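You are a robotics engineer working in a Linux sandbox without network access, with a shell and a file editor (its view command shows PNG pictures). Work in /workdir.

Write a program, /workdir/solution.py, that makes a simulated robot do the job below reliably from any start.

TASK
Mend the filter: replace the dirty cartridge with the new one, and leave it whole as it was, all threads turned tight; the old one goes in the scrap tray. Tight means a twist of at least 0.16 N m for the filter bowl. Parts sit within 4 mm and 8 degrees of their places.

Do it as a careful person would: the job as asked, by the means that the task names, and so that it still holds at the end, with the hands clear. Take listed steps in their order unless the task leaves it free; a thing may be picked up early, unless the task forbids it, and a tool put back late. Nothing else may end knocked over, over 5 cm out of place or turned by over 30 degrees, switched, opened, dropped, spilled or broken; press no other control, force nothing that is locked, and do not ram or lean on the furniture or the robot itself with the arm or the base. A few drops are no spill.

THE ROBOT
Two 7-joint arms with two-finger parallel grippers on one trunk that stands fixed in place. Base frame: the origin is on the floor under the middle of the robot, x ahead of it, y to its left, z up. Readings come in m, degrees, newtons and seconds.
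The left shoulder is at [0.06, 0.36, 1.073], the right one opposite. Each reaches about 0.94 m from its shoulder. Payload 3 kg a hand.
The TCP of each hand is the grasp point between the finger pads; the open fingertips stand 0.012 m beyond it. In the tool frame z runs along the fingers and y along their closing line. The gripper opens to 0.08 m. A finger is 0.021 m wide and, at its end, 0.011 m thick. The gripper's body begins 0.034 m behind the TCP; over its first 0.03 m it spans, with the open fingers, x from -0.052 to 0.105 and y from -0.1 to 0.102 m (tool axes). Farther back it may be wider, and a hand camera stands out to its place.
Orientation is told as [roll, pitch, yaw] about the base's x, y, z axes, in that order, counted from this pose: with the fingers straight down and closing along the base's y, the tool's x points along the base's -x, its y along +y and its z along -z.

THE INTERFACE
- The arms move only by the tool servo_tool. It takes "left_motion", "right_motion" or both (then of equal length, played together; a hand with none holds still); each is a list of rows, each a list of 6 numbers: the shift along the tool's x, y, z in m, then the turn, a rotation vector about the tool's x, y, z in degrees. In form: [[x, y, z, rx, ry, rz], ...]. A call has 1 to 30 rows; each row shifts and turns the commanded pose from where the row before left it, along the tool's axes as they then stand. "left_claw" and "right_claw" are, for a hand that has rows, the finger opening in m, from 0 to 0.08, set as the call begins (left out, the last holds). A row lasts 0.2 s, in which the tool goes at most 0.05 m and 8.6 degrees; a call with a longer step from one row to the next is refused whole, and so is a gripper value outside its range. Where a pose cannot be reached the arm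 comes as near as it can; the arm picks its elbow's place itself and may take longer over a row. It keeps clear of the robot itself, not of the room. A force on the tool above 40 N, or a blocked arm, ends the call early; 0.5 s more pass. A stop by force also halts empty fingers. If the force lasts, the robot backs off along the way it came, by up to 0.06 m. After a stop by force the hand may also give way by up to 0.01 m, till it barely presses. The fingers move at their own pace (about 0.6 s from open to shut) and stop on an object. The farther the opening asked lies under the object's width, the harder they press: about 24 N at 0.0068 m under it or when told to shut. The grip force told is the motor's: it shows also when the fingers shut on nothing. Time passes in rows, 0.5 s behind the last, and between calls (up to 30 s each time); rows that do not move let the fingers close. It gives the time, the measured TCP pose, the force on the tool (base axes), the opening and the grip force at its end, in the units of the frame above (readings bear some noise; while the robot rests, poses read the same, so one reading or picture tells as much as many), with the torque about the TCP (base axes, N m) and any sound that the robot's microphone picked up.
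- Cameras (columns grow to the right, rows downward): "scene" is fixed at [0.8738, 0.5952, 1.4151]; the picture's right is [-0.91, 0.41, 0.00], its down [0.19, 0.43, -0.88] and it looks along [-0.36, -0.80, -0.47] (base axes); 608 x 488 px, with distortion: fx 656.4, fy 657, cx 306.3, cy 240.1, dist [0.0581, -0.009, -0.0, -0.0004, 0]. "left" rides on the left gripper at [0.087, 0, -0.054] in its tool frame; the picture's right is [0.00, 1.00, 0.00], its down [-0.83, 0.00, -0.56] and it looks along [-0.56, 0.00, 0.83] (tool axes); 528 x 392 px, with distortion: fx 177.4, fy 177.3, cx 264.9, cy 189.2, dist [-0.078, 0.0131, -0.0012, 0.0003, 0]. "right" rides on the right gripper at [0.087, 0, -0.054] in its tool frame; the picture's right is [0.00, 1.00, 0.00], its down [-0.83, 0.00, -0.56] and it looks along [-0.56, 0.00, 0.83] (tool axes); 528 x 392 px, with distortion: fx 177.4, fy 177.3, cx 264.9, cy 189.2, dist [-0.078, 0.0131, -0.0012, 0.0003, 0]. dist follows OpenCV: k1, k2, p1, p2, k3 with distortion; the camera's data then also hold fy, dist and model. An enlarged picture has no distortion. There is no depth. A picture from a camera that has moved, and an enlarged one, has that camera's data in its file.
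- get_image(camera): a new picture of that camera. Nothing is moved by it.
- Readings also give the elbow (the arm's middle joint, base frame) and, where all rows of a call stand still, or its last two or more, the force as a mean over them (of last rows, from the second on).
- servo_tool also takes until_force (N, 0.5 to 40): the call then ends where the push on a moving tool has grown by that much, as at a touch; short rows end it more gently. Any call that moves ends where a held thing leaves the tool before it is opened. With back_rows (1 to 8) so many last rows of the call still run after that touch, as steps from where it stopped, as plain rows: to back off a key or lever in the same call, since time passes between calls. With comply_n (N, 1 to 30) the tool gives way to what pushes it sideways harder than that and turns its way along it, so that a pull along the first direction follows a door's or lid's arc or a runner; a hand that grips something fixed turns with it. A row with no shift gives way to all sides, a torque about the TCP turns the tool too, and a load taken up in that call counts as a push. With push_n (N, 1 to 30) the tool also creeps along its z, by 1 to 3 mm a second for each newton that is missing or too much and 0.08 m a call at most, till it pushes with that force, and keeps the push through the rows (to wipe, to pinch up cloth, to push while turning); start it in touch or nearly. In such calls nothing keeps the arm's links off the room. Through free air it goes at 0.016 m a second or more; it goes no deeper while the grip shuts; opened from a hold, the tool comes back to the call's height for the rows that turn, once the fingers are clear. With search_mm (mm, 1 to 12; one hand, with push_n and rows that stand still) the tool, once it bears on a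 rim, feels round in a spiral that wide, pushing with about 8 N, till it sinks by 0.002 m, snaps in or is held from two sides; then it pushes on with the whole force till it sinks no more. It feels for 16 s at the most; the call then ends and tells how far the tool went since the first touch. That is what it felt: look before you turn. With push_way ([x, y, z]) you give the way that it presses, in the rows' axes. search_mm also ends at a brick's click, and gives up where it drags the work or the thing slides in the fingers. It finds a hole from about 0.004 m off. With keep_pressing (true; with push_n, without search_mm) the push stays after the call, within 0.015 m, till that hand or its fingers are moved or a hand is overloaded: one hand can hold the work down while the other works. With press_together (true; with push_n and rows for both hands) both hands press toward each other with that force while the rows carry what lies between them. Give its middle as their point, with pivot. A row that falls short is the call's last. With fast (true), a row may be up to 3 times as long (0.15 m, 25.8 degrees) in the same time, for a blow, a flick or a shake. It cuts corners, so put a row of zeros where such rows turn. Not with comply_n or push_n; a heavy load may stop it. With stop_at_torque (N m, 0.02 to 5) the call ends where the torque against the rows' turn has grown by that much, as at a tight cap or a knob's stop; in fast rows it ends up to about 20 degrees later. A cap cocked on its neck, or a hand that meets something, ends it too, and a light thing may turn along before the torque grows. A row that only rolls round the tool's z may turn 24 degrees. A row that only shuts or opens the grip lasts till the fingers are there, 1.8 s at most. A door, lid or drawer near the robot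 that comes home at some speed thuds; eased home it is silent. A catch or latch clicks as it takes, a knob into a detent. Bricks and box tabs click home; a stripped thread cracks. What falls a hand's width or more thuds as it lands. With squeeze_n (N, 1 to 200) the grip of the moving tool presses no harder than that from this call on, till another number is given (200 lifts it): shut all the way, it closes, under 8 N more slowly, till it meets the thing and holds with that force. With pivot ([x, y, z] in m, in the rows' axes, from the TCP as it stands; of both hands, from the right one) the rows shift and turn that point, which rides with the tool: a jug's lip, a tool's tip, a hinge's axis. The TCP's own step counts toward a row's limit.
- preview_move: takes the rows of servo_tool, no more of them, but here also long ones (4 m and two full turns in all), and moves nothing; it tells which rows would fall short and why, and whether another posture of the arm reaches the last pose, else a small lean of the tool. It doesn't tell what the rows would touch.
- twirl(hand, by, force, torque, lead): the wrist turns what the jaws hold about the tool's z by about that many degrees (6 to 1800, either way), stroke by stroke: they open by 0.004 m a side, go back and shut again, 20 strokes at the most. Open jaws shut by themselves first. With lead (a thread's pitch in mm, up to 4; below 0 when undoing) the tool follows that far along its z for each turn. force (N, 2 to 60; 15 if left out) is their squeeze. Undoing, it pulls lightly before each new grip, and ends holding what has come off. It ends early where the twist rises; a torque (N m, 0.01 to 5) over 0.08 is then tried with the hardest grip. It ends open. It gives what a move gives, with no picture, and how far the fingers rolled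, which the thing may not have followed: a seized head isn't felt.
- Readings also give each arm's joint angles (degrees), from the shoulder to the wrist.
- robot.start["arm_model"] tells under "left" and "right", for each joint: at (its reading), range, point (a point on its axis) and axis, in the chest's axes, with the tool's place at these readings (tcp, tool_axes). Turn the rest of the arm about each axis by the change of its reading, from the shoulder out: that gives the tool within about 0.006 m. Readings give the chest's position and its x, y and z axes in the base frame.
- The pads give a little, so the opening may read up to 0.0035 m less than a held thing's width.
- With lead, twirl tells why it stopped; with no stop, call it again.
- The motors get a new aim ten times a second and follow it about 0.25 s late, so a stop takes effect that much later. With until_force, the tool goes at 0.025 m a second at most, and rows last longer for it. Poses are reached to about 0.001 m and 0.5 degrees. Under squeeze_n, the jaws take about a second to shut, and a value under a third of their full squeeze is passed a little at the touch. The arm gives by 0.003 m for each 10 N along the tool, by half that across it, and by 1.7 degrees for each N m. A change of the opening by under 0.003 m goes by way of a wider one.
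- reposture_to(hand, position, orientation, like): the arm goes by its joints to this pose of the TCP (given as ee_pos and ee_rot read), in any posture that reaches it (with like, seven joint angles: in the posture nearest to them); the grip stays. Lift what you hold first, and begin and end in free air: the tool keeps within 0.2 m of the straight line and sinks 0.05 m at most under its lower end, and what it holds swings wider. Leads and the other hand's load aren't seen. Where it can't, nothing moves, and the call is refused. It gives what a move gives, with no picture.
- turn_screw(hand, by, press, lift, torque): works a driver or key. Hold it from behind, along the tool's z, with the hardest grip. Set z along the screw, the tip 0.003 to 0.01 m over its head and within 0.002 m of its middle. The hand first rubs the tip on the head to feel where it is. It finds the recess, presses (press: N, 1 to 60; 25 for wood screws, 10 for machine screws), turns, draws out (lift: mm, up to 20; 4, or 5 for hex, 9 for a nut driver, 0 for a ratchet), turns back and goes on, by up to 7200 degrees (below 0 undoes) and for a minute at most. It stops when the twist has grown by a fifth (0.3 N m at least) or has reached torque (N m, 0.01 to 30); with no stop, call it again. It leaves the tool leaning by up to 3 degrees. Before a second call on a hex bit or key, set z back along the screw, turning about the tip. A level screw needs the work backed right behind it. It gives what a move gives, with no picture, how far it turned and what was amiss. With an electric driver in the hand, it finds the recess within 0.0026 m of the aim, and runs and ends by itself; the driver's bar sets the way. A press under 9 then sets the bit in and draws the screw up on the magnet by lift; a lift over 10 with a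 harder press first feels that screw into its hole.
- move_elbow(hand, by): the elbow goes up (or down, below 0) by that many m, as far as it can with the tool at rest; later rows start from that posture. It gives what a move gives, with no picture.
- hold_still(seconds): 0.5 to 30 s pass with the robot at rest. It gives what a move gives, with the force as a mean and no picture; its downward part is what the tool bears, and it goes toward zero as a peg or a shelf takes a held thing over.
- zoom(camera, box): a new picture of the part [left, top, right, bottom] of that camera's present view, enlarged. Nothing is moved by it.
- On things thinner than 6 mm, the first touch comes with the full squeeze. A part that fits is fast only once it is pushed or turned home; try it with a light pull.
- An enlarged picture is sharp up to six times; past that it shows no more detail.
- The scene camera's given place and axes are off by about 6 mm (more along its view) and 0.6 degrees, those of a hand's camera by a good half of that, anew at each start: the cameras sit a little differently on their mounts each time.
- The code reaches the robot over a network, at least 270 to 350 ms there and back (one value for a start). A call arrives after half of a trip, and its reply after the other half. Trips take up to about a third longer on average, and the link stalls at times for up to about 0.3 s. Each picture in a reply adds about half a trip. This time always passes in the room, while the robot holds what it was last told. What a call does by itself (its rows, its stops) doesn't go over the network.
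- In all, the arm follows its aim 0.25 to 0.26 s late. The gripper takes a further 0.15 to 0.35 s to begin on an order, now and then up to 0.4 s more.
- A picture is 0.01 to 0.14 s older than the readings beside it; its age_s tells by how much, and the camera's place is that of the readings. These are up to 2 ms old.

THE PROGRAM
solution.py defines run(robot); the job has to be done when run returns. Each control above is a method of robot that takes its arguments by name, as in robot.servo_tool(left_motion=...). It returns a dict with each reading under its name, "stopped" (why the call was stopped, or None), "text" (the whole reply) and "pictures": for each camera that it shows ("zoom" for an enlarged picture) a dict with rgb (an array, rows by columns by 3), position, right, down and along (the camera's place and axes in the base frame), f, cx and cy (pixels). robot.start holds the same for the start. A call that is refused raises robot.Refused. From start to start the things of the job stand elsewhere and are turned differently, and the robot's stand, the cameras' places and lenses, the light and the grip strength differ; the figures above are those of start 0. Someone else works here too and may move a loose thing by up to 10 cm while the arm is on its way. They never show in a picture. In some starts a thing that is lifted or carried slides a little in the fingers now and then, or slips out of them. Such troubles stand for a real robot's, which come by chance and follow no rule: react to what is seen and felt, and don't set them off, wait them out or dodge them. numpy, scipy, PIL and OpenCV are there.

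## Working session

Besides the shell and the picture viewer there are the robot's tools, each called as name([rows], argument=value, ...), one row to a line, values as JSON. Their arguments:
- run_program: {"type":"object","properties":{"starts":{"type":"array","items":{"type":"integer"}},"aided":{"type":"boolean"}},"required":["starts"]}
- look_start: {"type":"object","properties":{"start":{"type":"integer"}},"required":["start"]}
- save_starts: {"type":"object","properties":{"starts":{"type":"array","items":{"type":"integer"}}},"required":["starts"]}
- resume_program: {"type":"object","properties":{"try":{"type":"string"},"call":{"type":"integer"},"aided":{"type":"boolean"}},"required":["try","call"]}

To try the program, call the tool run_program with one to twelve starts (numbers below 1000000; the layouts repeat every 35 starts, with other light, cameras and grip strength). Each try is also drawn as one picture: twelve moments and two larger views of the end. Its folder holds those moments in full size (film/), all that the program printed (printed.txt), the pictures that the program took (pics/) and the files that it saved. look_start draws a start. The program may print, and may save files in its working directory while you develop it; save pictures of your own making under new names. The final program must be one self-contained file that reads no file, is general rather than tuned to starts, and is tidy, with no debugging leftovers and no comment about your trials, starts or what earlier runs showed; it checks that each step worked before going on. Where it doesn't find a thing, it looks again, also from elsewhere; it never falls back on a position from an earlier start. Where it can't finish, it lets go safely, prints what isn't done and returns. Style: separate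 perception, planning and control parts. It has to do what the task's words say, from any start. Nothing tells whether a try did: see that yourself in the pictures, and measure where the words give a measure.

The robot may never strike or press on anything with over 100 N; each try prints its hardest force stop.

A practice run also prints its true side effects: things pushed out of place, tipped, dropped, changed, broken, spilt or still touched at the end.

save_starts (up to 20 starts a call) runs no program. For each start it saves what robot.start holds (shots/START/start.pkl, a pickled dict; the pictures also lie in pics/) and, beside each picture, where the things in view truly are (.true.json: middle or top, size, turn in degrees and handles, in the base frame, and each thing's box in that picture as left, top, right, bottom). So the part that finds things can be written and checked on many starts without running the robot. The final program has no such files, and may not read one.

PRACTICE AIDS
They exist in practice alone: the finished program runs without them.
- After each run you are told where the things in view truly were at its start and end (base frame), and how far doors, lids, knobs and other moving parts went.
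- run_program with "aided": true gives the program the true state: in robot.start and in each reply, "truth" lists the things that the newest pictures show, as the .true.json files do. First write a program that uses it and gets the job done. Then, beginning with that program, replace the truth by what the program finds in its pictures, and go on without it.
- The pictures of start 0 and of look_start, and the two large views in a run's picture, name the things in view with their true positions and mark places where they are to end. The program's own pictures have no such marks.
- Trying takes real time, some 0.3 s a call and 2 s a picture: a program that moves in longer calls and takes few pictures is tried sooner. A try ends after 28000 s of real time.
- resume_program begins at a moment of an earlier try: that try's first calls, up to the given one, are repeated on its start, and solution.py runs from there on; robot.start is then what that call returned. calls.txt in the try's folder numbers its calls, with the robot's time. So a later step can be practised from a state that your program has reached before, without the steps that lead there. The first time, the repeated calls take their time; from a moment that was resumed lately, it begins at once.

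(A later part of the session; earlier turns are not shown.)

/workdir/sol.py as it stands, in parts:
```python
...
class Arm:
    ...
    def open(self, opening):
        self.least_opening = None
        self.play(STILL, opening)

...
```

View /workdir/runs/034_start2000/film.png

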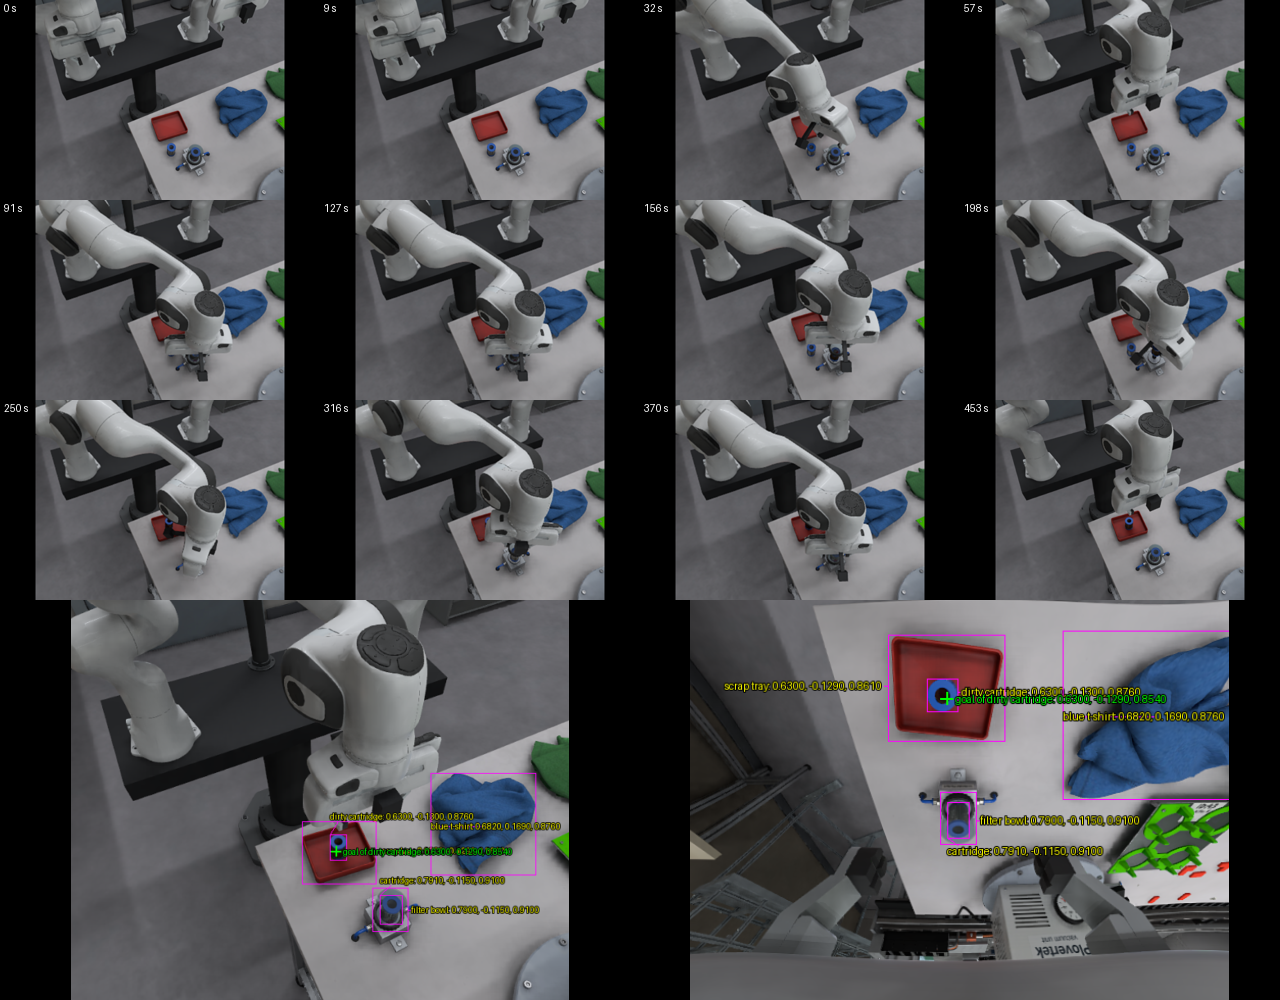

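```bash
cd /workdir; ls runs/034_start2000/film runs/034_start2000/pics | head -120 | tr '\n' ' '; cat > endm.py <<'EOF'
import sys, glob
from PIL import Image, ImageDraw
run=sys.argv[1]
ds=sorted(glob.glob(f'runs/{run}_start*'))
W,H=400,300
M=Image.new('RGB',(W*4,H*((len(ds)+3)//4)))
for i,d in enumerate(ds):
    zs=sorted(glob.glob(d+'/pics/*.png'))
    wh=[z for z in zs if z.endswith('left.png') or z.endswith('right.png')]
    im=Image.open(wh[-1]).convert('RGB').crop((100,0,428,246)).resize((W,H),Image.LANCZOS)
    ImageDraw.Draw(im).text((4,4),d.split('start')[1],fill=(255,255,0))
    M.paste(im,(W*(i%4),H*(i//4)))
M.save('pics/end_'+run+'.png')
EOF
python endm.py 034
```

```text
runs/034_start2000/film: 00_0s.png 01_9s.png 02_32s.png 03_57s.png 04_91s.png 05_127s.png 06_156s.png 07_198s.png 08_250s.png 09_316s.png 10_370s.png 11_453s.png  runs/034_start2000/pics: 000_left.json 000_left.png 000_right.json 000_right.png 000_scene.json 000_scene.png 001_scene.json 001_scene.png 002_scene.json 002_scene.png 003_zoom.json 003_zoom.png 005_scene.json 005_scene.png 006_zoom.json 006_zoom.png 009_right.json 009_right.png 013_zoom.json 013_zoom.png 016_zoom.json 016_zoom.png 019_zoom.json 019_zoom.png 022_zoom.json 022_zoom.png 025_zoom.json 025_zoom.png 028_right.json 028_right.png 029_zoom.json 029_zoom.png 032_right.json 032_right.png 034_right.json 034_right.png 078_zoom.json 078_zoom.png 088_zoom.json 088_zoom.png 091_zoom.json 091_zoom.png 097_zoom.json 097_zoom.png 105_zoom.json 105_zoom.png 109_right.json 109_right.png 116_zoom.json 116_zoom.png 119_zoom.json 119_zoom.png 126_zoom.json 126_zoom.png 133_zoom.json 133_zoom.png 136_zoom.json 136_zoom.png 141_zoom.json 141_zoom.png 143_zoom.json 143_zoom.png 148_zoom.json 148_zoom.png 151_zoom.json 151_zoom.png 154_right.json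 154_right.png 155_zoom.json 155_zoom.png 156_zoom.json 156_zoom.png 158_zoom.json 158_zoom.png 159_zoom.json 159_zoom.png 160_zoom.json 160_zoom.png 163_zoom.json 163_zoom.png 168_zoom.json 168_zoom.png 177_zoom.json 177_zoom.png 181_zoom.json 181_zoom.png 183_zoom.json 183_zoom.png 184_zoom.json 184_zoom.png 187_zoom.json 187_zoom.png 189_zoom.json 189_zoom.png 194_zoom.json 194_zoom.png 195_zoom.json 195_zoom.png 251_zoom.json 251_zoom.png 253_right.json 253_right.png 254_zoom.json 254_zoom.png 255_zoom.json 
```

View /workdir/pics/end_034.png

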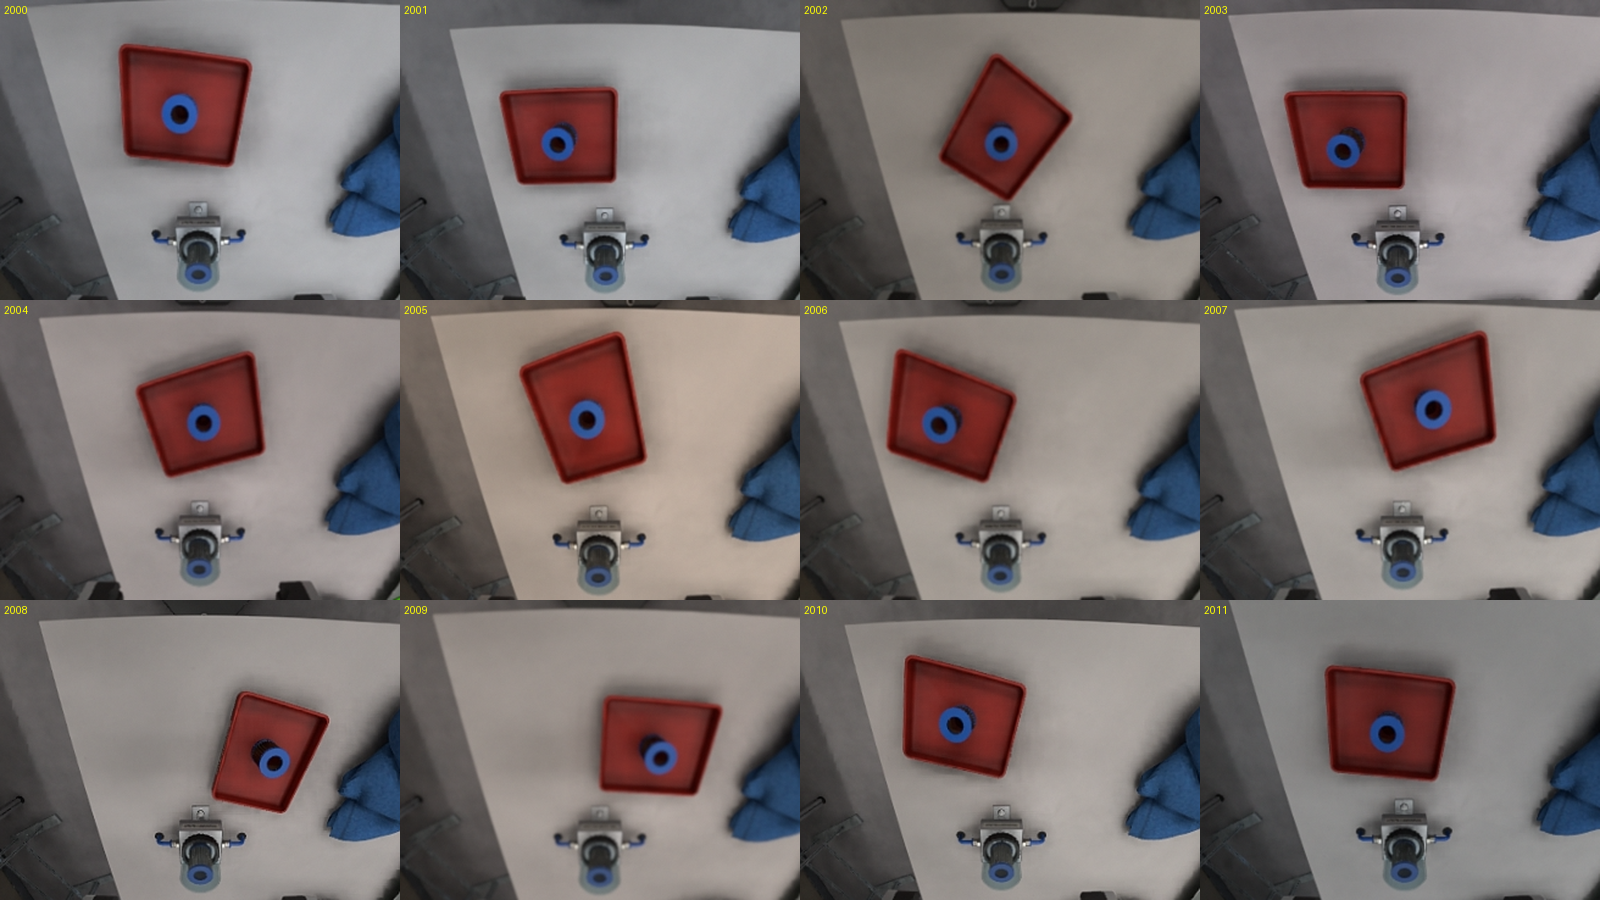

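```bash
cd /workdir; for s in 2000 2004; do ls runs/034_start$s/pics/*.png | xargs -n1 basename | tr '\n' ' '; echo; done
python - <<'EOF'
import glob
from PIL import Image, ImageDraw
rows=[]
M=Image.new('RGB',(4*396,2*294))
for r,s in enumerate((2000,2004)):
    zs=sorted(glob.glob(f'/workdir/runs/034_start{s}/pics/*.png'))
    wh=[z for z in zs if z.endswith('left.png') or z.endswith('right.png')]
    k=zs.index(wh[-2])
    pick=[wh[-3],zs[k-1],wh[-2],zs[k+4]]
    for c,p in enumerate(pick):
        im=Image.open(p).convert('RGB'); im.thumbnail((396,294))
        ImageDraw.Draw(im).text((4,4),f'{s} {p.split("/")[-1]}',fill=(255,255,0))
        M.paste(im,(396*c,294*r))
M.save('/workdir/pics/setb_034.png')
EOF
```

```text
000_left.png 000_right.png 000_scene.png 001_scene.png 002_scene.png 003_zoom.png 005_scene.png 006_zoom.png 009_right.png 013_zoom.png 016_zoom.png 019_zoom.png 022_zoom.png 025_zoom.png 028_right.png 029_zoom.png 032_right.png 034_right.png 078_zoom.png 088_zoom.png 091_zoom.png 097_zoom.png 105_zoom.png 109_right.png 116_zoom.png 119_zoom.png 126_zoom.png 133_zoom.png 136_zoom.png 141_zoom.png 143_zoom.png 148_zoom.png 151_zoom.png 154_right.png 155_zoom.png 156_zoom.png 158_zoom.png 159_zoom.png 160_zoom.png 163_zoom.png 168_zoom.png 177_zoom.png 181_zoom.png 183_zoom.png 184_zoom.png 187_zoom.png 189_zoom.png 194_zoom.png 195_zoom.png 251_zoom.png 253_right.png 254_zoom.png 255_zoom.png 256_zoom.png 
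000_left.png 000_right.png 000_scene.png 001_scene.png 002_scene.png 003_zoom.png 005_scene.png 006_zoom.png 009_left.png 013_zoom.png 016_zoom.png 019_zoom.png 022_zoom.png 025_zoom.png 028_left.png 029_zoom.png 032_left.png 034_left.png 073_zoom.png 083_zoom.png 086_zoom.png 090_zoom.png 097_zoom.png 101_left.png 107_zoom.png 111_zoom.png 117_zoom.png 123_zoom.png 127_zoom.png 129_zoom.png 132_zoom.png 136_zoom.png 140_zoom.png 143_left.png 144_zoom.png 145_zoom.png 146_zoom.png 147_zoom.png 148_zoom.png 152_zoom.png 158_zoom.png 165_zoom.png 169_zoom.png 171_zoom.png 172_zoom.png 175_zoom.png 178_zoom.png 181_zoom.png 185_zoom.png 186_zoom.png 243_zoom.png 245_left.png 246_zoom.png 247_zoom.png 249_zoom.png 
```

View /workdir/pics/setb_034.png

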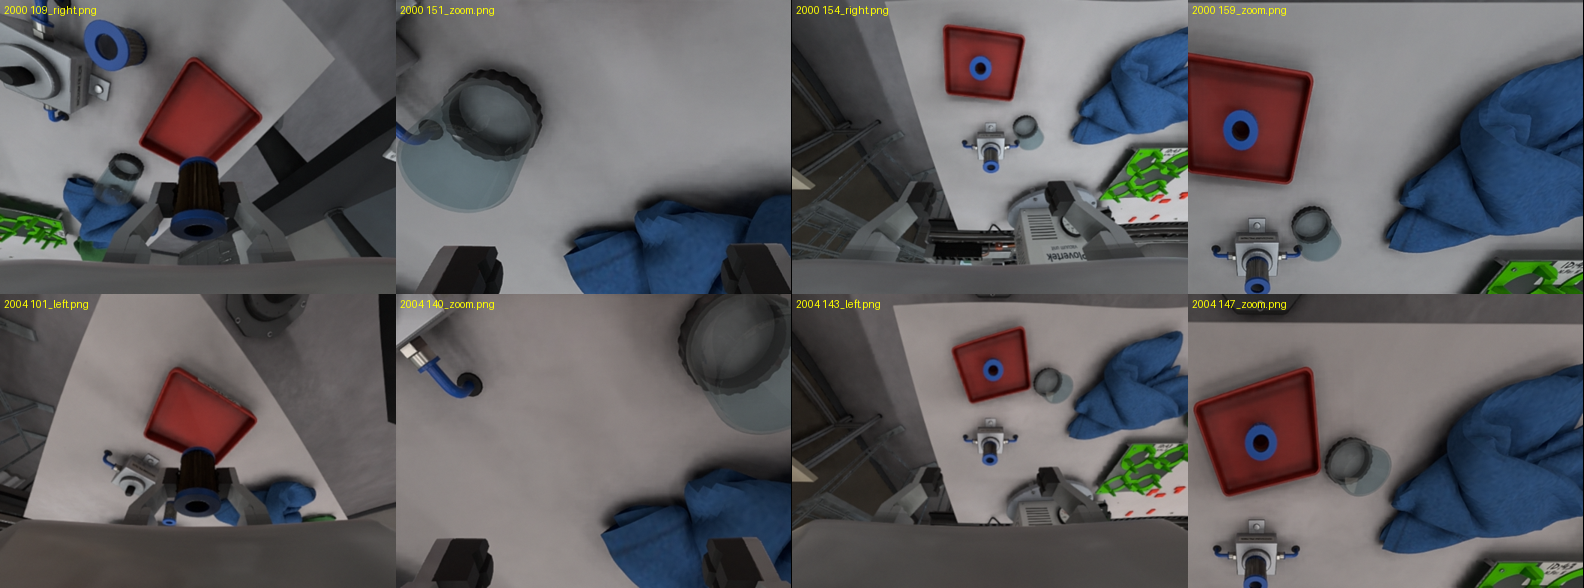

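run_program(starts=[2012,2013,2014,2015,2016,2017,2018,2019,2020,2021,2022,2023], aided=false)

```text
start 2012: the program ran to its end; ended at 390 s after 191 calls; force stops 0; side effects: none; picture: runs/035_start2012/film.png
truly, at the start (base frame, m): cartridge middle [0.537, 0.019, 0.872], turned 42.0 degrees; filter bowl middle [0.64, -0.115, 0.91], turned -90.0 degrees; dirty cartridge middle [0.64, -0.115, 0.91], turned -90.0 degrees; scrap top [0.505, -0.13, 0.854], turned -138.0 degrees; scrap tray middle [0.505, -0.13, 0.861], turned -138.0 degrees; blue t-shirt middle [0.532, 0.169, 0.876]; cup pallet middle [0.75, 0.345, 0.875], turned -90.0 degrees
truly, at the end (base frame, m): cartridge middle [0.64, -0.114, 0.91], turned 42.0 degrees; filter bowl middle [0.64, -0.115, 0.91], turned -61.0 degrees; dirty cartridge middle [0.504, -0.129, 0.876], turned -90.0 degrees; scrap top [0.505, -0.13, 0.854], turned -138.0 degrees; scrap tray middle [0.505, -0.13, 0.861], turned -138.0 degrees; blue t-shirt middle [0.532, 0.169, 0.876]
The filter is mended.

start 2013: the program ran to its end; ended at 397 s after 193 calls; force stops 0; side effects: none; picture: runs/035_start2013/film.png
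truly, at the start (base frame, m): cartridge middle [0.648, -0.167, 0.872], turned -112.0 degrees; filter bowl middle [0.74, -0.065, 0.91], turned -90.0 degrees; dirty cartridge middle [0.74, -0.065, 0.91], turned -90.0 degrees; scrap top [0.611, -0.044, 0.854], turned 103.0 degrees; blue t-shirt middle [0.632, 0.219, 0.876]; scrap tray middle [0.611, -0.044, 0.861], turned 103.0 degrees
truly, at the end (base frame, m): cartridge middle [0.741, -0.065, 0.91], turned -113.0 degrees; filter bowl middle [0.74, -0.065, 0.91], turned -91.0 degrees; dirty cartridge middle [0.608, -0.046, 0.876], turned -60.0 degrees; scrap top [0.611, -0.044, 0.854], turned 103.0 degrees; scrap tray middle [0.611, -0.044, 0.861], turned 103.0 degrees; blue t-shirt middle [0.632, 0.219, 0.876]
The filter is mended.

start 2014: the program ran to its end; ended at 436 s after 231 calls; force stops 0; side effects: none; picture: runs/035_start2014/film.png
truly, at the start (base frame, m): cartridge middle [0.711, 0.089, 0.872], turned -59.0 degrees; filter bowl middle [0.69, -0.015, 0.91], turned -90.0 degrees; dirty cartridge middle [0.69, -0.015, 0.91], turned -90.0 degrees; scrap top [0.542, 0.02, 0.854], turned -19.0 degrees; blue t-shirt middle [0.582, 0.269, 0.876]; cup pallet middle [0.8, 0.445, 0.875], turned -90.0 degrees; scrap tray middle [0.542, 0.02, 0.861], turned -19.0 degrees
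truly, at the end (base frame, m): cartridge middle [0.691, -0.015, 0.91], turned -57.0 degrees; filter bowl middle [0.69, -0.015, 0.91], turned -45.0 degrees; dirty cartridge middle [0.543, 0.019, 0.876], turned -90.0 degrees; scrap top [0.542, 0.02, 0.854], turned -19.0 degrees; scrap tray middle [0.542, 0.02, 0.861], turned -19.0 degrees; blue t-shirt middle [0.582, 0.269, 0.876]
The filter is mended.

start 2015: the program ran to its end; ended at 382 s after 194 calls; force stops 0; side effects: none; picture: runs/035_start2015/film.png
truly, at the start (base frame, m): cartridge middle [0.606, 0.176, 0.872], turned 178.0 degrees; filter bowl middle [0.74, 0.035, 0.91], turned -90.0 degrees; dirty cartridge middle [0.74, 0.035, 0.91], turned -90.0 degrees; scrap top [0.632, -0.011, 0.854], turned -59.0 degrees; blue t-shirt middle [0.633, 0.319, 0.876]; scrap tray middle [0.632, -0.011, 0.861], turned -59.0 degrees
truly, at the end (base frame, m): cartridge middle [0.741, 0.035, 0.91], turned 177.0 degrees; filter bowl middle [0.74, 0.035, 0.91], turned -98.0 degrees; dirty cartridge middle [0.63, -0.011, 0.876], turned -89.0 degrees; scrap top [0.632, -0.011, 0.854], turned -59.0 degrees; scrap tray middle [0.632, -0.011, 0.861], turned -59.0 degrees; blue t-shirt middle [0.633, 0.319, 0.876]
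The filter is mended.

start 2016: the program ran to its end; ended at 388 s after 200 calls; force stops 0; side effects: none; picture: runs/035_start2016/film.png
truly, at the start (base frame, m): cartridge middle [0.659, 0.105, 0.872], turned -25.0 degrees; filter bowl middle [0.74, -0.015, 0.91], turned -90.0 degrees; dirty cartridge middle [0.74, -0.015, 0.91], turned -90.0 degrees; scrap top [0.602, -0.055, 0.854], turned -25.0 degrees; blue t-shirt middle [0.632, 0.269, 0.876]; scrap tray middle [0.602, -0.055, 0.861], turned -25.0 degrees
truly, at the end (base frame, m): cartridge middle [0.739, -0.015, 0.91], turned -25.0 degrees; filter bowl middle [0.74, -0.015, 0.91], turned -19.0 degrees; dirty cartridge middle [0.601, -0.054, 0.876], turned -90.0 degrees; scrap top [0.602, -0.055, 0.854], turned -25.0 degrees; scrap tray middle [0.602, -0.055, 0.861], turned -25.0 degrees; blue t-shirt middle [0.632, 0.269, 0.876]
The filter is mended.

start 2017: the program ran to its end; ended at 388 s after 202 calls; force stops 0; side effects: none; picture: runs/035_start2017/film.png
truly, at the start (base frame, m): cartridge middle [0.624, 0.11, 0.872], turned -149.0 degrees; filter bowl middle [0.69, 0.035, 0.91], turned -90.0 degrees; dirty cartridge middle [0.69, 0.035, 0.91], turned -90.0 degrees; scrap top [0.541, -0.024, 0.854], turned -86.0 degrees; blue t-shirt middle [0.582, 0.319, 0.876]; scrap tray middle [0.541, -0.024, 0.861], turned -86.0 degrees; cup pallet middle [0.8, 0.495, 0.875], turned -90.0 degrees
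truly, at the end (base frame, m): cartridge middle [0.69, 0.035, 0.91], turned -149.0 degrees; filter bowl middle [0.69, 0.035, 0.91], turned -83.0 degrees; dirty cartridge middle [0.539, -0.025, 0.876], turned -135.0 degrees; scrap top [0.541, -0.024, 0.854], turned -86.0 degrees; scrap tray middle [0.541, -0.024, 0.861], turned -86.0 degrees; blue t-shirt middle [0.582, 0.319, 0.876]
Setback: the bowl doesn't show where it was.
The filter is mended.

start 2018: the program ran to its end; ended at 407 s after 191 calls; force stops 0; side effects: none; picture: runs/035_start2018/film.png
truly, at the start (base frame, m): cartridge middle [0.647, 0.129, 0.872], turned -32.0 degrees; filter bowl middle [0.69, -0.015, 0.91], turned -90.0 degrees; dirty cartridge middle [0.69, -0.015, 0.91], turned -90.0 degrees; scrap top [0.563, -0.018, 0.854], turned -57.0 degrees; blue t-shirt middle [0.582, 0.269, 0.876]; scrap tray middle [0.563, -0.018, 0.861], turned -57.0 degrees; cup pallet middle [0.8, 0.445, 0.875], turned -90.0 degrees
truly, at the end (base frame, m): cartridge middle [0.69, -0.016, 0.91], turned -32.0 degrees; filter bowl middle [0.69, -0.015, 0.91], turned -54.0 degrees; dirty cartridge middle [0.561, -0.019, 0.876], turned -90.0 degrees; scrap top [0.563, -0.018, 0.854], turned -57.0 degrees; scrap tray middle [0.563, -0.018, 0.861], turned -57.0 degrees; blue t-shirt middle [0.582, 0.269, 0.876]
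The filter is mended.

start 2019: the program ran to its end; ended at 390 s after 196 calls; force stops 0; side effects: none; picture: runs/035_start2019/film.png
truly, at the start (base frame, m): cartridge middle [0.652, 0.045, 0.872], turned -138.0 degrees; filter bowl middle [0.69, -0.065, 0.91], turned -90.0 degrees; dirty cartridge middle [0.69, -0.065, 0.91], turned -90.0 degrees; scrap top [0.526, -0.128, 0.854], turned -95.0 degrees; scrap tray middle [0.526, -0.128, 0.861], turned -95.0 degrees; blue t-shirt middle [0.582, 0.219, 0.876]; cup pallet middle [0.8, 0.395, 0.875], turned -90.0 degrees
truly, at the end (base frame, m): cartridge middle [0.691, -0.065, 0.91], turned -139.0 degrees; filter bowl middle [0.69, -0.065, 0.91], turned -49.0 degrees; dirty cartridge middle [0.526, -0.126, 0.876], turned -90.0 degrees; scrap top [0.526, -0.128, 0.854], turned -95.0 degrees; scrap tray middle [0.526, -0.128, 0.861], turned -95.0 degrees; blue t-shirt middle [0.582, 0.219, 0.876]
The filter is mended.

start 2020: the program ran to its end; ended at 397 s after 200 calls; force stops 0; side effects: none; picture: runs/035_start2020/film.png
truly, at the start (base frame, m): cartridge middle [0.602, 0.145, 0.872], turned 152.0 degrees; filter bowl middle [0.74, -0.015, 0.91], turned -90.0 degrees; dirty cartridge middle [0.74, -0.015, 0.91], turned -90.0 degrees; scrap top [0.641, -0.026, 0.856], turned 87.0 degrees; blue t-shirt middle [0.632, 0.269, 0.876]; scrap tray middle [0.641, -0.026, 0.863], turned 87.0 degrees
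truly, at the end (base frame, m): cartridge middle [0.741, -0.015, 0.91], turned 152.0 degrees; filter bowl middle [0.74, -0.015, 0.91], turned -115.0 degrees; dirty cartridge middle [0.638, -0.027, 0.878], turned -90.0 degrees; scrap top [0.641, -0.026, 0.856], turned 87.0 degrees; scrap tray middle [0.641, -0.026, 0.863], turned 87.0 degrees; blue t-shirt middle [0.632, 0.269, 0.876]
The filter is mended.

start 2021: the program ran to its end; ended at 414 s after 216 calls; force stops 0; side effects: none; picture: runs/035_start2021/film.png
truly, at the start (base frame, m): cartridge middle [0.826, -0.075, 0.872], turned 176.0 degrees; filter bowl middle [0.74, -0.015, 0.91], turned -90.0 degrees; dirty cartridge middle [0.74, -0.015, 0.91], turned -90.0 degrees; scrap top [0.618, 0.087, 0.854], turned -155.0 degrees; blue t-shirt middle [0.632, 0.269, 0.876]; scrap tray middle [0.618, 0.087, 0.861], turned -155.0 degrees; cup pallet middle [0.85, 0.445, 0.875], turned -90.0 degrees
truly, at the end (base frame, m): cartridge middle [0.741, -0.016, 0.91], turned 176.0 degrees; filter bowl middle [0.74, -0.015, 0.91], turned -84.0 degrees; dirty cartridge middle [0.614, 0.087, 0.876], turned -121.0 degrees; scrap top [0.618, 0.087, 0.854], turned -155.0 degrees; scrap tray middle [0.618, 0.087, 0.861], turned -155.0 degrees; blue t-shirt middle [0.632, 0.269, 0.876]
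The filter is mended.

start 2022: the program ran to its end; ended at 390 s after 207 calls; force stops 0; side effects: none; picture: runs/035_start2022/film.png
truly, at the start (base frame, m): cartridge middle [0.54, -0.002, 0.872], turned -133.0 degrees; filter bowl middle [0.69, -0.115, 0.91], turned -90.0 degrees; dirty cartridge middle [0.69, -0.115, 0.91], turned -90.0 degrees; scrap top [0.591, -0.173, 0.854], turned -73.0 degrees; blue t-shirt middle [0.582, 0.169, 0.876]; scrap tray middle [0.591, -0.173, 0.861], turned -73.0 degrees
truly, at the end (base frame, m): cartridge middle [0.689, -0.115, 0.91], turned -133.0 degrees; filter bowl middle [0.69, -0.115, 0.91], turned -79.0 degrees; dirty cartridge middle [0.589, -0.173, 0.876], turned -90.0 degrees; scrap top [0.591, -0.173, 0.854], turned -73.0 degrees; scrap tray middle [0.591, -0.173, 0.861], turned -73.0 degrees; blue t-shirt middle [0.582, 0.169, 0.876]
The filter is mended.

start 2023: the program ran to its end; ended at 377 s after 189 calls; force stops 0; side effects: none; picture: runs/035_start2023/film.png
truly, at the start (base frame, m): cartridge middle [0.712, 0.019, 0.872], turned 13.0 degrees; filter bowl middle [0.69, 0.085, 0.91], turned -90.0 degrees; dirty cartridge middle [0.69, 0.085, 0.91], turned -90.0 degrees; scrap top [0.521, 0.046, 0.854], turned -77.0 degrees; blue t-shirt middle [0.583, 0.369, 0.876]; scrap tray middle [0.521, 0.046, 0.861], turned -77.0 degrees
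truly, at the end (base frame, m): cartridge middle [0.691, 0.085, 0.91], turned 13.0 degrees; filter bowl middle [0.69, 0.085, 0.91], turned -19.0 degrees; dirty cartridge middle [0.518, 0.045, 0.876], turned -135.0 degrees; scrap top [0.521, 0.046, 0.854], turned -77.0 degrees; scrap tray middle [0.521, 0.046, 0.861], turned -77.0 degrees; blue t-shirt middle [0.583, 0.369, 0.876]
The filter is mended.
```

run_program(starts=[2024,2025,2026,2027,2028,2029,2030,2031,2032,2033,2034,2035], aided=false)

```text
start 2024: the program ran to its end; ended at 415 s after 202 calls; force stops 0; side effects: none; picture: runs/036_start2024/film.png
truly, at the start (base frame, m): cartridge middle [0.688, -0.151, 0.872], turned 94.0 degrees; filter bowl middle [0.79, -0.065, 0.91], turned -90.0 degrees; dirty cartridge middle [0.79, -0.065, 0.91], turned -90.0 degrees; scrap top [0.646, -0.055, 0.854], turned -85.0 degrees; blue t-shirt middle [0.682, 0.219, 0.876]; scrap tray middle [0.646, -0.055, 0.861], turned -85.0 degrees
truly, at the end (base frame, m): cartridge middle [0.789, -0.065, 0.91], turned 62.0 degrees; filter bowl middle [0.79, -0.065, 0.91], turned -141.0 degrees; dirty cartridge middle [0.646, -0.055, 0.876], turned -120.0 degrees; scrap top [0.646, -0.055, 0.854], turned -85.0 degrees; scrap tray middle [0.646, -0.055, 0.861], turned -85.0 degrees; blue t-shirt middle [0.682, 0.219, 0.876]
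The filter is mended.

start 2025: the program ran to its end; ended at 400 s after 193 calls; force stops 0; side effects: none; picture: runs/036_start2025/film.png
truly, at the start (base frame, m): cartridge middle [0.76, 0.2, 0.872], turned 111.0 degrees; filter bowl middle [0.74, 0.035, 0.91], turned -90.0 degrees; dirty cartridge middle [0.74, 0.035, 0.91], turned -90.0 degrees; scrap top [0.613, 0.041, 0.854], turned -13.0 degrees; blue t-shirt middle [0.633, 0.319, 0.876]; scrap tray middle [0.613, 0.041, 0.861], turned -13.0 degrees
truly, at the end (base frame, m): cartridge middle [0.74, 0.035, 0.91], turned 110.0 degrees; filter bowl middle [0.74, 0.035, 0.91], turned -80.0 degrees; dirty cartridge middle [0.612, 0.042, 0.876], turned -60.0 degrees; scrap top [0.613, 0.041, 0.854], turned -13.0 degrees; scrap tray middle [0.613, 0.041, 0.861], turned -13.0 degrees; blue t-shirt middle [0.633, 0.319, 0.876]
The filter is mended.

start 2026: the program ran to its end; ended at 424 s after 206 calls; force stops 0; side effects: none; picture: runs/036_start2026/film.png
truly, at the start (base frame, m): cartridge middle [0.667, -0.034, 0.872], turned 107.0 degrees; filter bowl middle [0.79, -0.115, 0.91], turned -90.0 degrees; dirty cartridge middle [0.79, -0.115, 0.91], turned -90.0 degrees; scrap top [0.653, -0.163, 0.854], turned -90.0 degrees; blue t-shirt middle [0.682, 0.169, 0.876]; scrap tray middle [0.653, -0.163, 0.861], turned -90.0 degrees
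truly, at the end (base frame, m): cartridge middle [0.79, -0.114, 0.91], turned 107.0 degrees; filter bowl middle [0.79, -0.115, 0.91], turned -80.0 degrees; dirty cartridge middle [0.653, -0.163, 0.876], turned -89.0 degrees; scrap top [0.653, -0.163, 0.854], turned -90.0 degrees; scrap tray middle [0.653, -0.163, 0.861], turned -90.0 degrees; blue t-shirt middle [0.682, 0.169, 0.876]
The filter is mended.

start 2027: the program ran to its end; ended at 402 s after 200 calls; force stops 0; side effects: none; picture: runs/036_start2027/film.png
truly, at the start (base frame, m): cartridge middle [0.687, 0.002, 0.872], turned 70.0 degrees; filter bowl middle [0.79, -0.115, 0.91], turned -90.0 degrees; dirty cartridge middle [0.79, -0.115, 0.91], turned -90.0 degrees; scrap top [0.677, -0.177, 0.854], turned -85.0 degrees; blue t-shirt middle [0.682, 0.169, 0.876]; scrap tray middle [0.677, -0.177, 0.861], turned -85.0 degrees
truly, at the end (base frame, m): cartridge middle [0.79, -0.116, 0.91], turned 69.0 degrees; filter bowl middle [0.79, -0.115, 0.91], turned -95.0 degrees; dirty cartridge middle [0.675, -0.179, 0.876], turned -75.0 degrees; scrap top [0.677, -0.177, 0.854], turned -85.0 degrees; scrap tray middle [0.677, -0.177, 0.861], turned -85.0 degrees; blue t-shirt middle [0.682, 0.169, 0.876]
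The filter is mended.

start 2028: the program ran to its end; ended at 435 s after 212 calls; force stops 0; side effects: none; picture: runs/036_start2028/film.png
truly, at the start (base frame, m): cartridge middle [0.768, -0.156, 0.872], turned -144.0 degrees; filter bowl middle [0.79, -0.065, 0.91], turned -90.0 degrees; dirty cartridge middle [0.79, -0.065, 0.91], turned -90.0 degrees; scrap top [0.645, -0.037, 0.854], turned -164.0 degrees; blue t-shirt middle [0.682, 0.219, 0.876]; scrap tray middle [0.645, -0.037, 0.861], turned -164.0 degrees
truly, at the end (base frame, m): cartridge middle [0.79, -0.064, 0.91], turned -114.0 degrees; filter bowl middle [0.79, -0.065, 0.91], turned 157.0 degrees; dirty cartridge middle [0.644, -0.038, 0.876], turned -90.0 degrees; scrap top [0.645, -0.037, 0.854], turned -164.0 degrees; scrap tray middle [0.645, -0.037, 0.861], turned -164.0 degrees; blue t-shirt middle [0.682, 0.219, 0.876]
The filter is mended.

start 2029: the program ran to its end; ended at 393 s after 185 calls; force stops 0; side effects: none; picture: runs/036_start2029/film.png
truly, at the start (base frame, m): cartridge middle [0.521, 0.083, 0.872], turned 142.0 degrees; filter bowl middle [0.64, -0.065, 0.91], turned -90.0 degrees; dirty cartridge middle [0.64, -0.065, 0.91], turned -90.0 degrees; scrap top [0.496, -0.09, 0.854], turned 178.0 degrees; blue t-shirt middle [0.532, 0.219, 0.876]; cup pallet middle [0.75, 0.395, 0.875], turned -90.0 degrees; scrap tray middle [0.496, -0.09, 0.861], turned 178.0 degrees
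truly, at the end (base frame, m): cartridge middle [0.64, -0.065, 0.91], turned 143.0 degrees; filter bowl middle [0.64, -0.065, 0.91], turned -88.0 degrees; dirty cartridge middle [0.493, -0.088, 0.876], turned -90.0 degrees; scrap top [0.496, -0.09, 0.854], turned 178.0 degrees; scrap tray middle [0.496, -0.09, 0.861], turned 178.0 degrees; blue t-shirt middle [0.532, 0.219, 0.876]
The filter is mended.

start 2030: the program ran to its end; ended at 411 s after 187 calls; force stops 0; side effects: none; picture: runs/036_start2030/film.png
truly, at the start (base frame, m): cartridge middle [0.57, 0.037, 0.872], turned 19.0 degrees; filter bowl middle [0.74, -0.065, 0.91], turned -90.0 degrees; dirty cartridge middle [0.74, -0.065, 0.91], turned -90.0 degrees; scrap top [0.594, -0.085, 0.854], turned -70.0 degrees; blue t-shirt middle [0.632, 0.219, 0.876]; scrap tray middle [0.594, -0.085, 0.861], turned -70.0 degrees
truly, at the end (base frame, m): cartridge middle [0.74, -0.066, 0.91], turned 19.0 degrees; filter bowl middle [0.74, -0.065, 0.91], turned -73.0 degrees; dirty cartridge middle [0.592, -0.086, 0.876], turned -90.0 degrees; scrap top [0.594, -0.085, 0.854], turned -70.0 degrees; scrap tray middle [0.594, -0.085, 0.861], turned -70.0 degrees; blue t-shirt middle [0.632, 0.219, 0.876]
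The filter is mended.

start 2031: the program ran to its end; ended at 422 s after 215 calls; force stops 0; side effects: none; picture: runs/036_start2031/film.png
truly, at the start (base frame, m): cartridge middle [0.434, 0.1, 0.872], turned -12.0 degrees; filter bowl middle [0.64, -0.015, 0.91], turned -90.0 degrees; dirty cartridge middle [0.64, -0.015, 0.91], turned -90.0 degrees; scrap top [0.493, -0.054, 0.854], turned -20.0 degrees; scrap tray middle [0.493, -0.054, 0.861], turned -20.0 degrees; blue t-shirt middle [0.532, 0.269, 0.876]; cup pallet middle [0.75, 0.445, 0.875], turned -90.0 degrees
truly, at the end (base frame, m): cartridge middle [0.64, -0.015, 0.91], turned -13.0 degrees; filter bowl middle [0.64, -0.015, 0.91], turned -147.0 degrees; dirty cartridge middle [0.49, -0.055, 0.876], turned -135.0 degrees; scrap top [0.493, -0.055, 0.854], turned -20.0 degrees; scrap tray middle [0.493, -0.055, 0.861], turned -20.0 degrees; blue t-shirt middle [0.532, 0.269, 0.876]
The filter is mended.

start 2032: the program ran to its end; ended at 390 s after 179 calls; force stops 0; side effects: none; picture: runs/036_start2032/film.png
truly, at the start (base frame, m): cartridge middle [0.661, -0.012, 0.872], turned 18.0 degrees; filter bowl middle [0.74, -0.115, 0.91], turned -90.0 degrees; dirty cartridge middle [0.74, -0.115, 0.91], turned -90.0 degrees; scrap top [0.596, -0.128, 0.854], turned -88.0 degrees; blue t-shirt middle [0.632, 0.169, 0.876]; scrap tray middle [0.596, -0.128, 0.861], turned -88.0 degrees; cup pallet middle [0.85, 0.345, 0.875], turned -90.0 degrees
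truly, at the end (base frame, m): cartridge middle [0.739, -0.115, 0.91], turned 18.0 degrees; filter bowl middle [0.74, -0.115, 0.91], turned -61.0 degrees; dirty cartridge middle [0.593, -0.128, 0.876], turned -90.0 degrees; scrap top [0.596, -0.128, 0.854], turned -88.0 degrees; scrap tray middle [0.596, -0.128, 0.861], turned -88.0 degrees; blue t-shirt middle [0.632, 0.169, 0.876]
The filter is mended.

start 2033: the program ran to its end; ended at 426 s after 230 calls; force stops 0; side effects: none; picture: runs/036_start2033/film.png
truly, at the start (base frame, m): cartridge middle [0.602, -0.036, 0.872], turned -176.0 degrees; filter bowl middle [0.64, 0.035, 0.91], turned -90.0 degrees; dirty cartridge middle [0.64, 0.035, 0.91], turned -90.0 degrees; scrap top [0.475, 0.009, 0.854], turned -97.0 degrees; blue t-shirt middle [0.532, 0.319, 0.876]; scrap tray middle [0.475, 0.009, 0.861], turned -97.0 degrees
truly, at the end (base frame, m): cartridge middle [0.641, 0.034, 0.91], turned -176.0 degrees; filter bowl middle [0.64, 0.035, 0.91], turned -72.0 degrees; dirty cartridge middle [0.474, 0.009, 0.876], turned -91.0 degrees; scrap top [0.475, 0.009, 0.854], turned -97.0 degrees; scrap tray middle [0.475, 0.009, 0.861], turned -97.0 degrees; blue t-shirt middle [0.532, 0.319, 0.876]
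The filter is mended.

start 2034: the program ran to its end; ended at 415 s after 194 calls; force stops 0; side effects: none; picture: runs/036_start2034/film.png
truly, at the start (base frame, m): cartridge middle [0.531, 0.065, 0.872], turned -58.0 degrees; filter bowl middle [0.69, -0.065, 0.91], turned -90.0 degrees; dirty cartridge middle [0.69, -0.065, 0.91], turned -90.0 degrees; scrap top [0.539, -0.073, 0.854], turned -32.0 degrees; blue t-shirt middle [0.582, 0.219, 0.876]; scrap tray middle [0.539, -0.073, 0.861], turned -32.0 degrees; cup pallet middle [0.8, 0.395, 0.875], turned -90.0 degrees
truly, at the end (base frame, m): cartridge middle [0.691, -0.064, 0.91], turned -60.0 degrees; filter bowl middle [0.69, -0.065, 0.91], turned -117.0 degrees; dirty cartridge middle [0.54, -0.072, 0.876], turned -90.0 degrees; scrap top [0.539, -0.073, 0.854], turned -32.0 degrees; scrap tray middle [0.539, -0.073, 0.861], turned -32.0 degrees; blue t-shirt middle [0.582, 0.219, 0.876]
The filter is mended.

start 2035: the program ran to its end; ended at 410 s after 191 calls; force stops 0; side effects: none; picture: runs/036_start2035/film.png
truly, at the start (base frame, m): cartridge middle [0.727, -0.17, 0.872], turned -34.0 degrees; filter bowl middle [0.79, -0.115, 0.91], turned -90.0 degrees; dirty cartridge middle [0.79, -0.115, 0.91], turned -90.0 degrees; scrap top [0.63, -0.129, 0.854], turned -97.0 degrees; blue t-shirt middle [0.682, 0.169, 0.876]; scrap tray middle [0.63, -0.129, 0.861], turned -97.0 degrees
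truly, at the end (base frame, m): cartridge middle [0.79, -0.114, 0.91], turned -33.0 degrees; filter bowl middle [0.79, -0.115, 0.91], turned -108.0 degrees; dirty cartridge middle [0.63, -0.128, 0.876], turned -75.0 degrees; scrap top [0.63, -0.129, 0.854], turned -97.0 degrees; scrap tray middle [0.63, -0.129, 0.861], turned -97.0 degrees; blue t-shirt middle [0.682, 0.169, 0.876]
The filter is mended.
```

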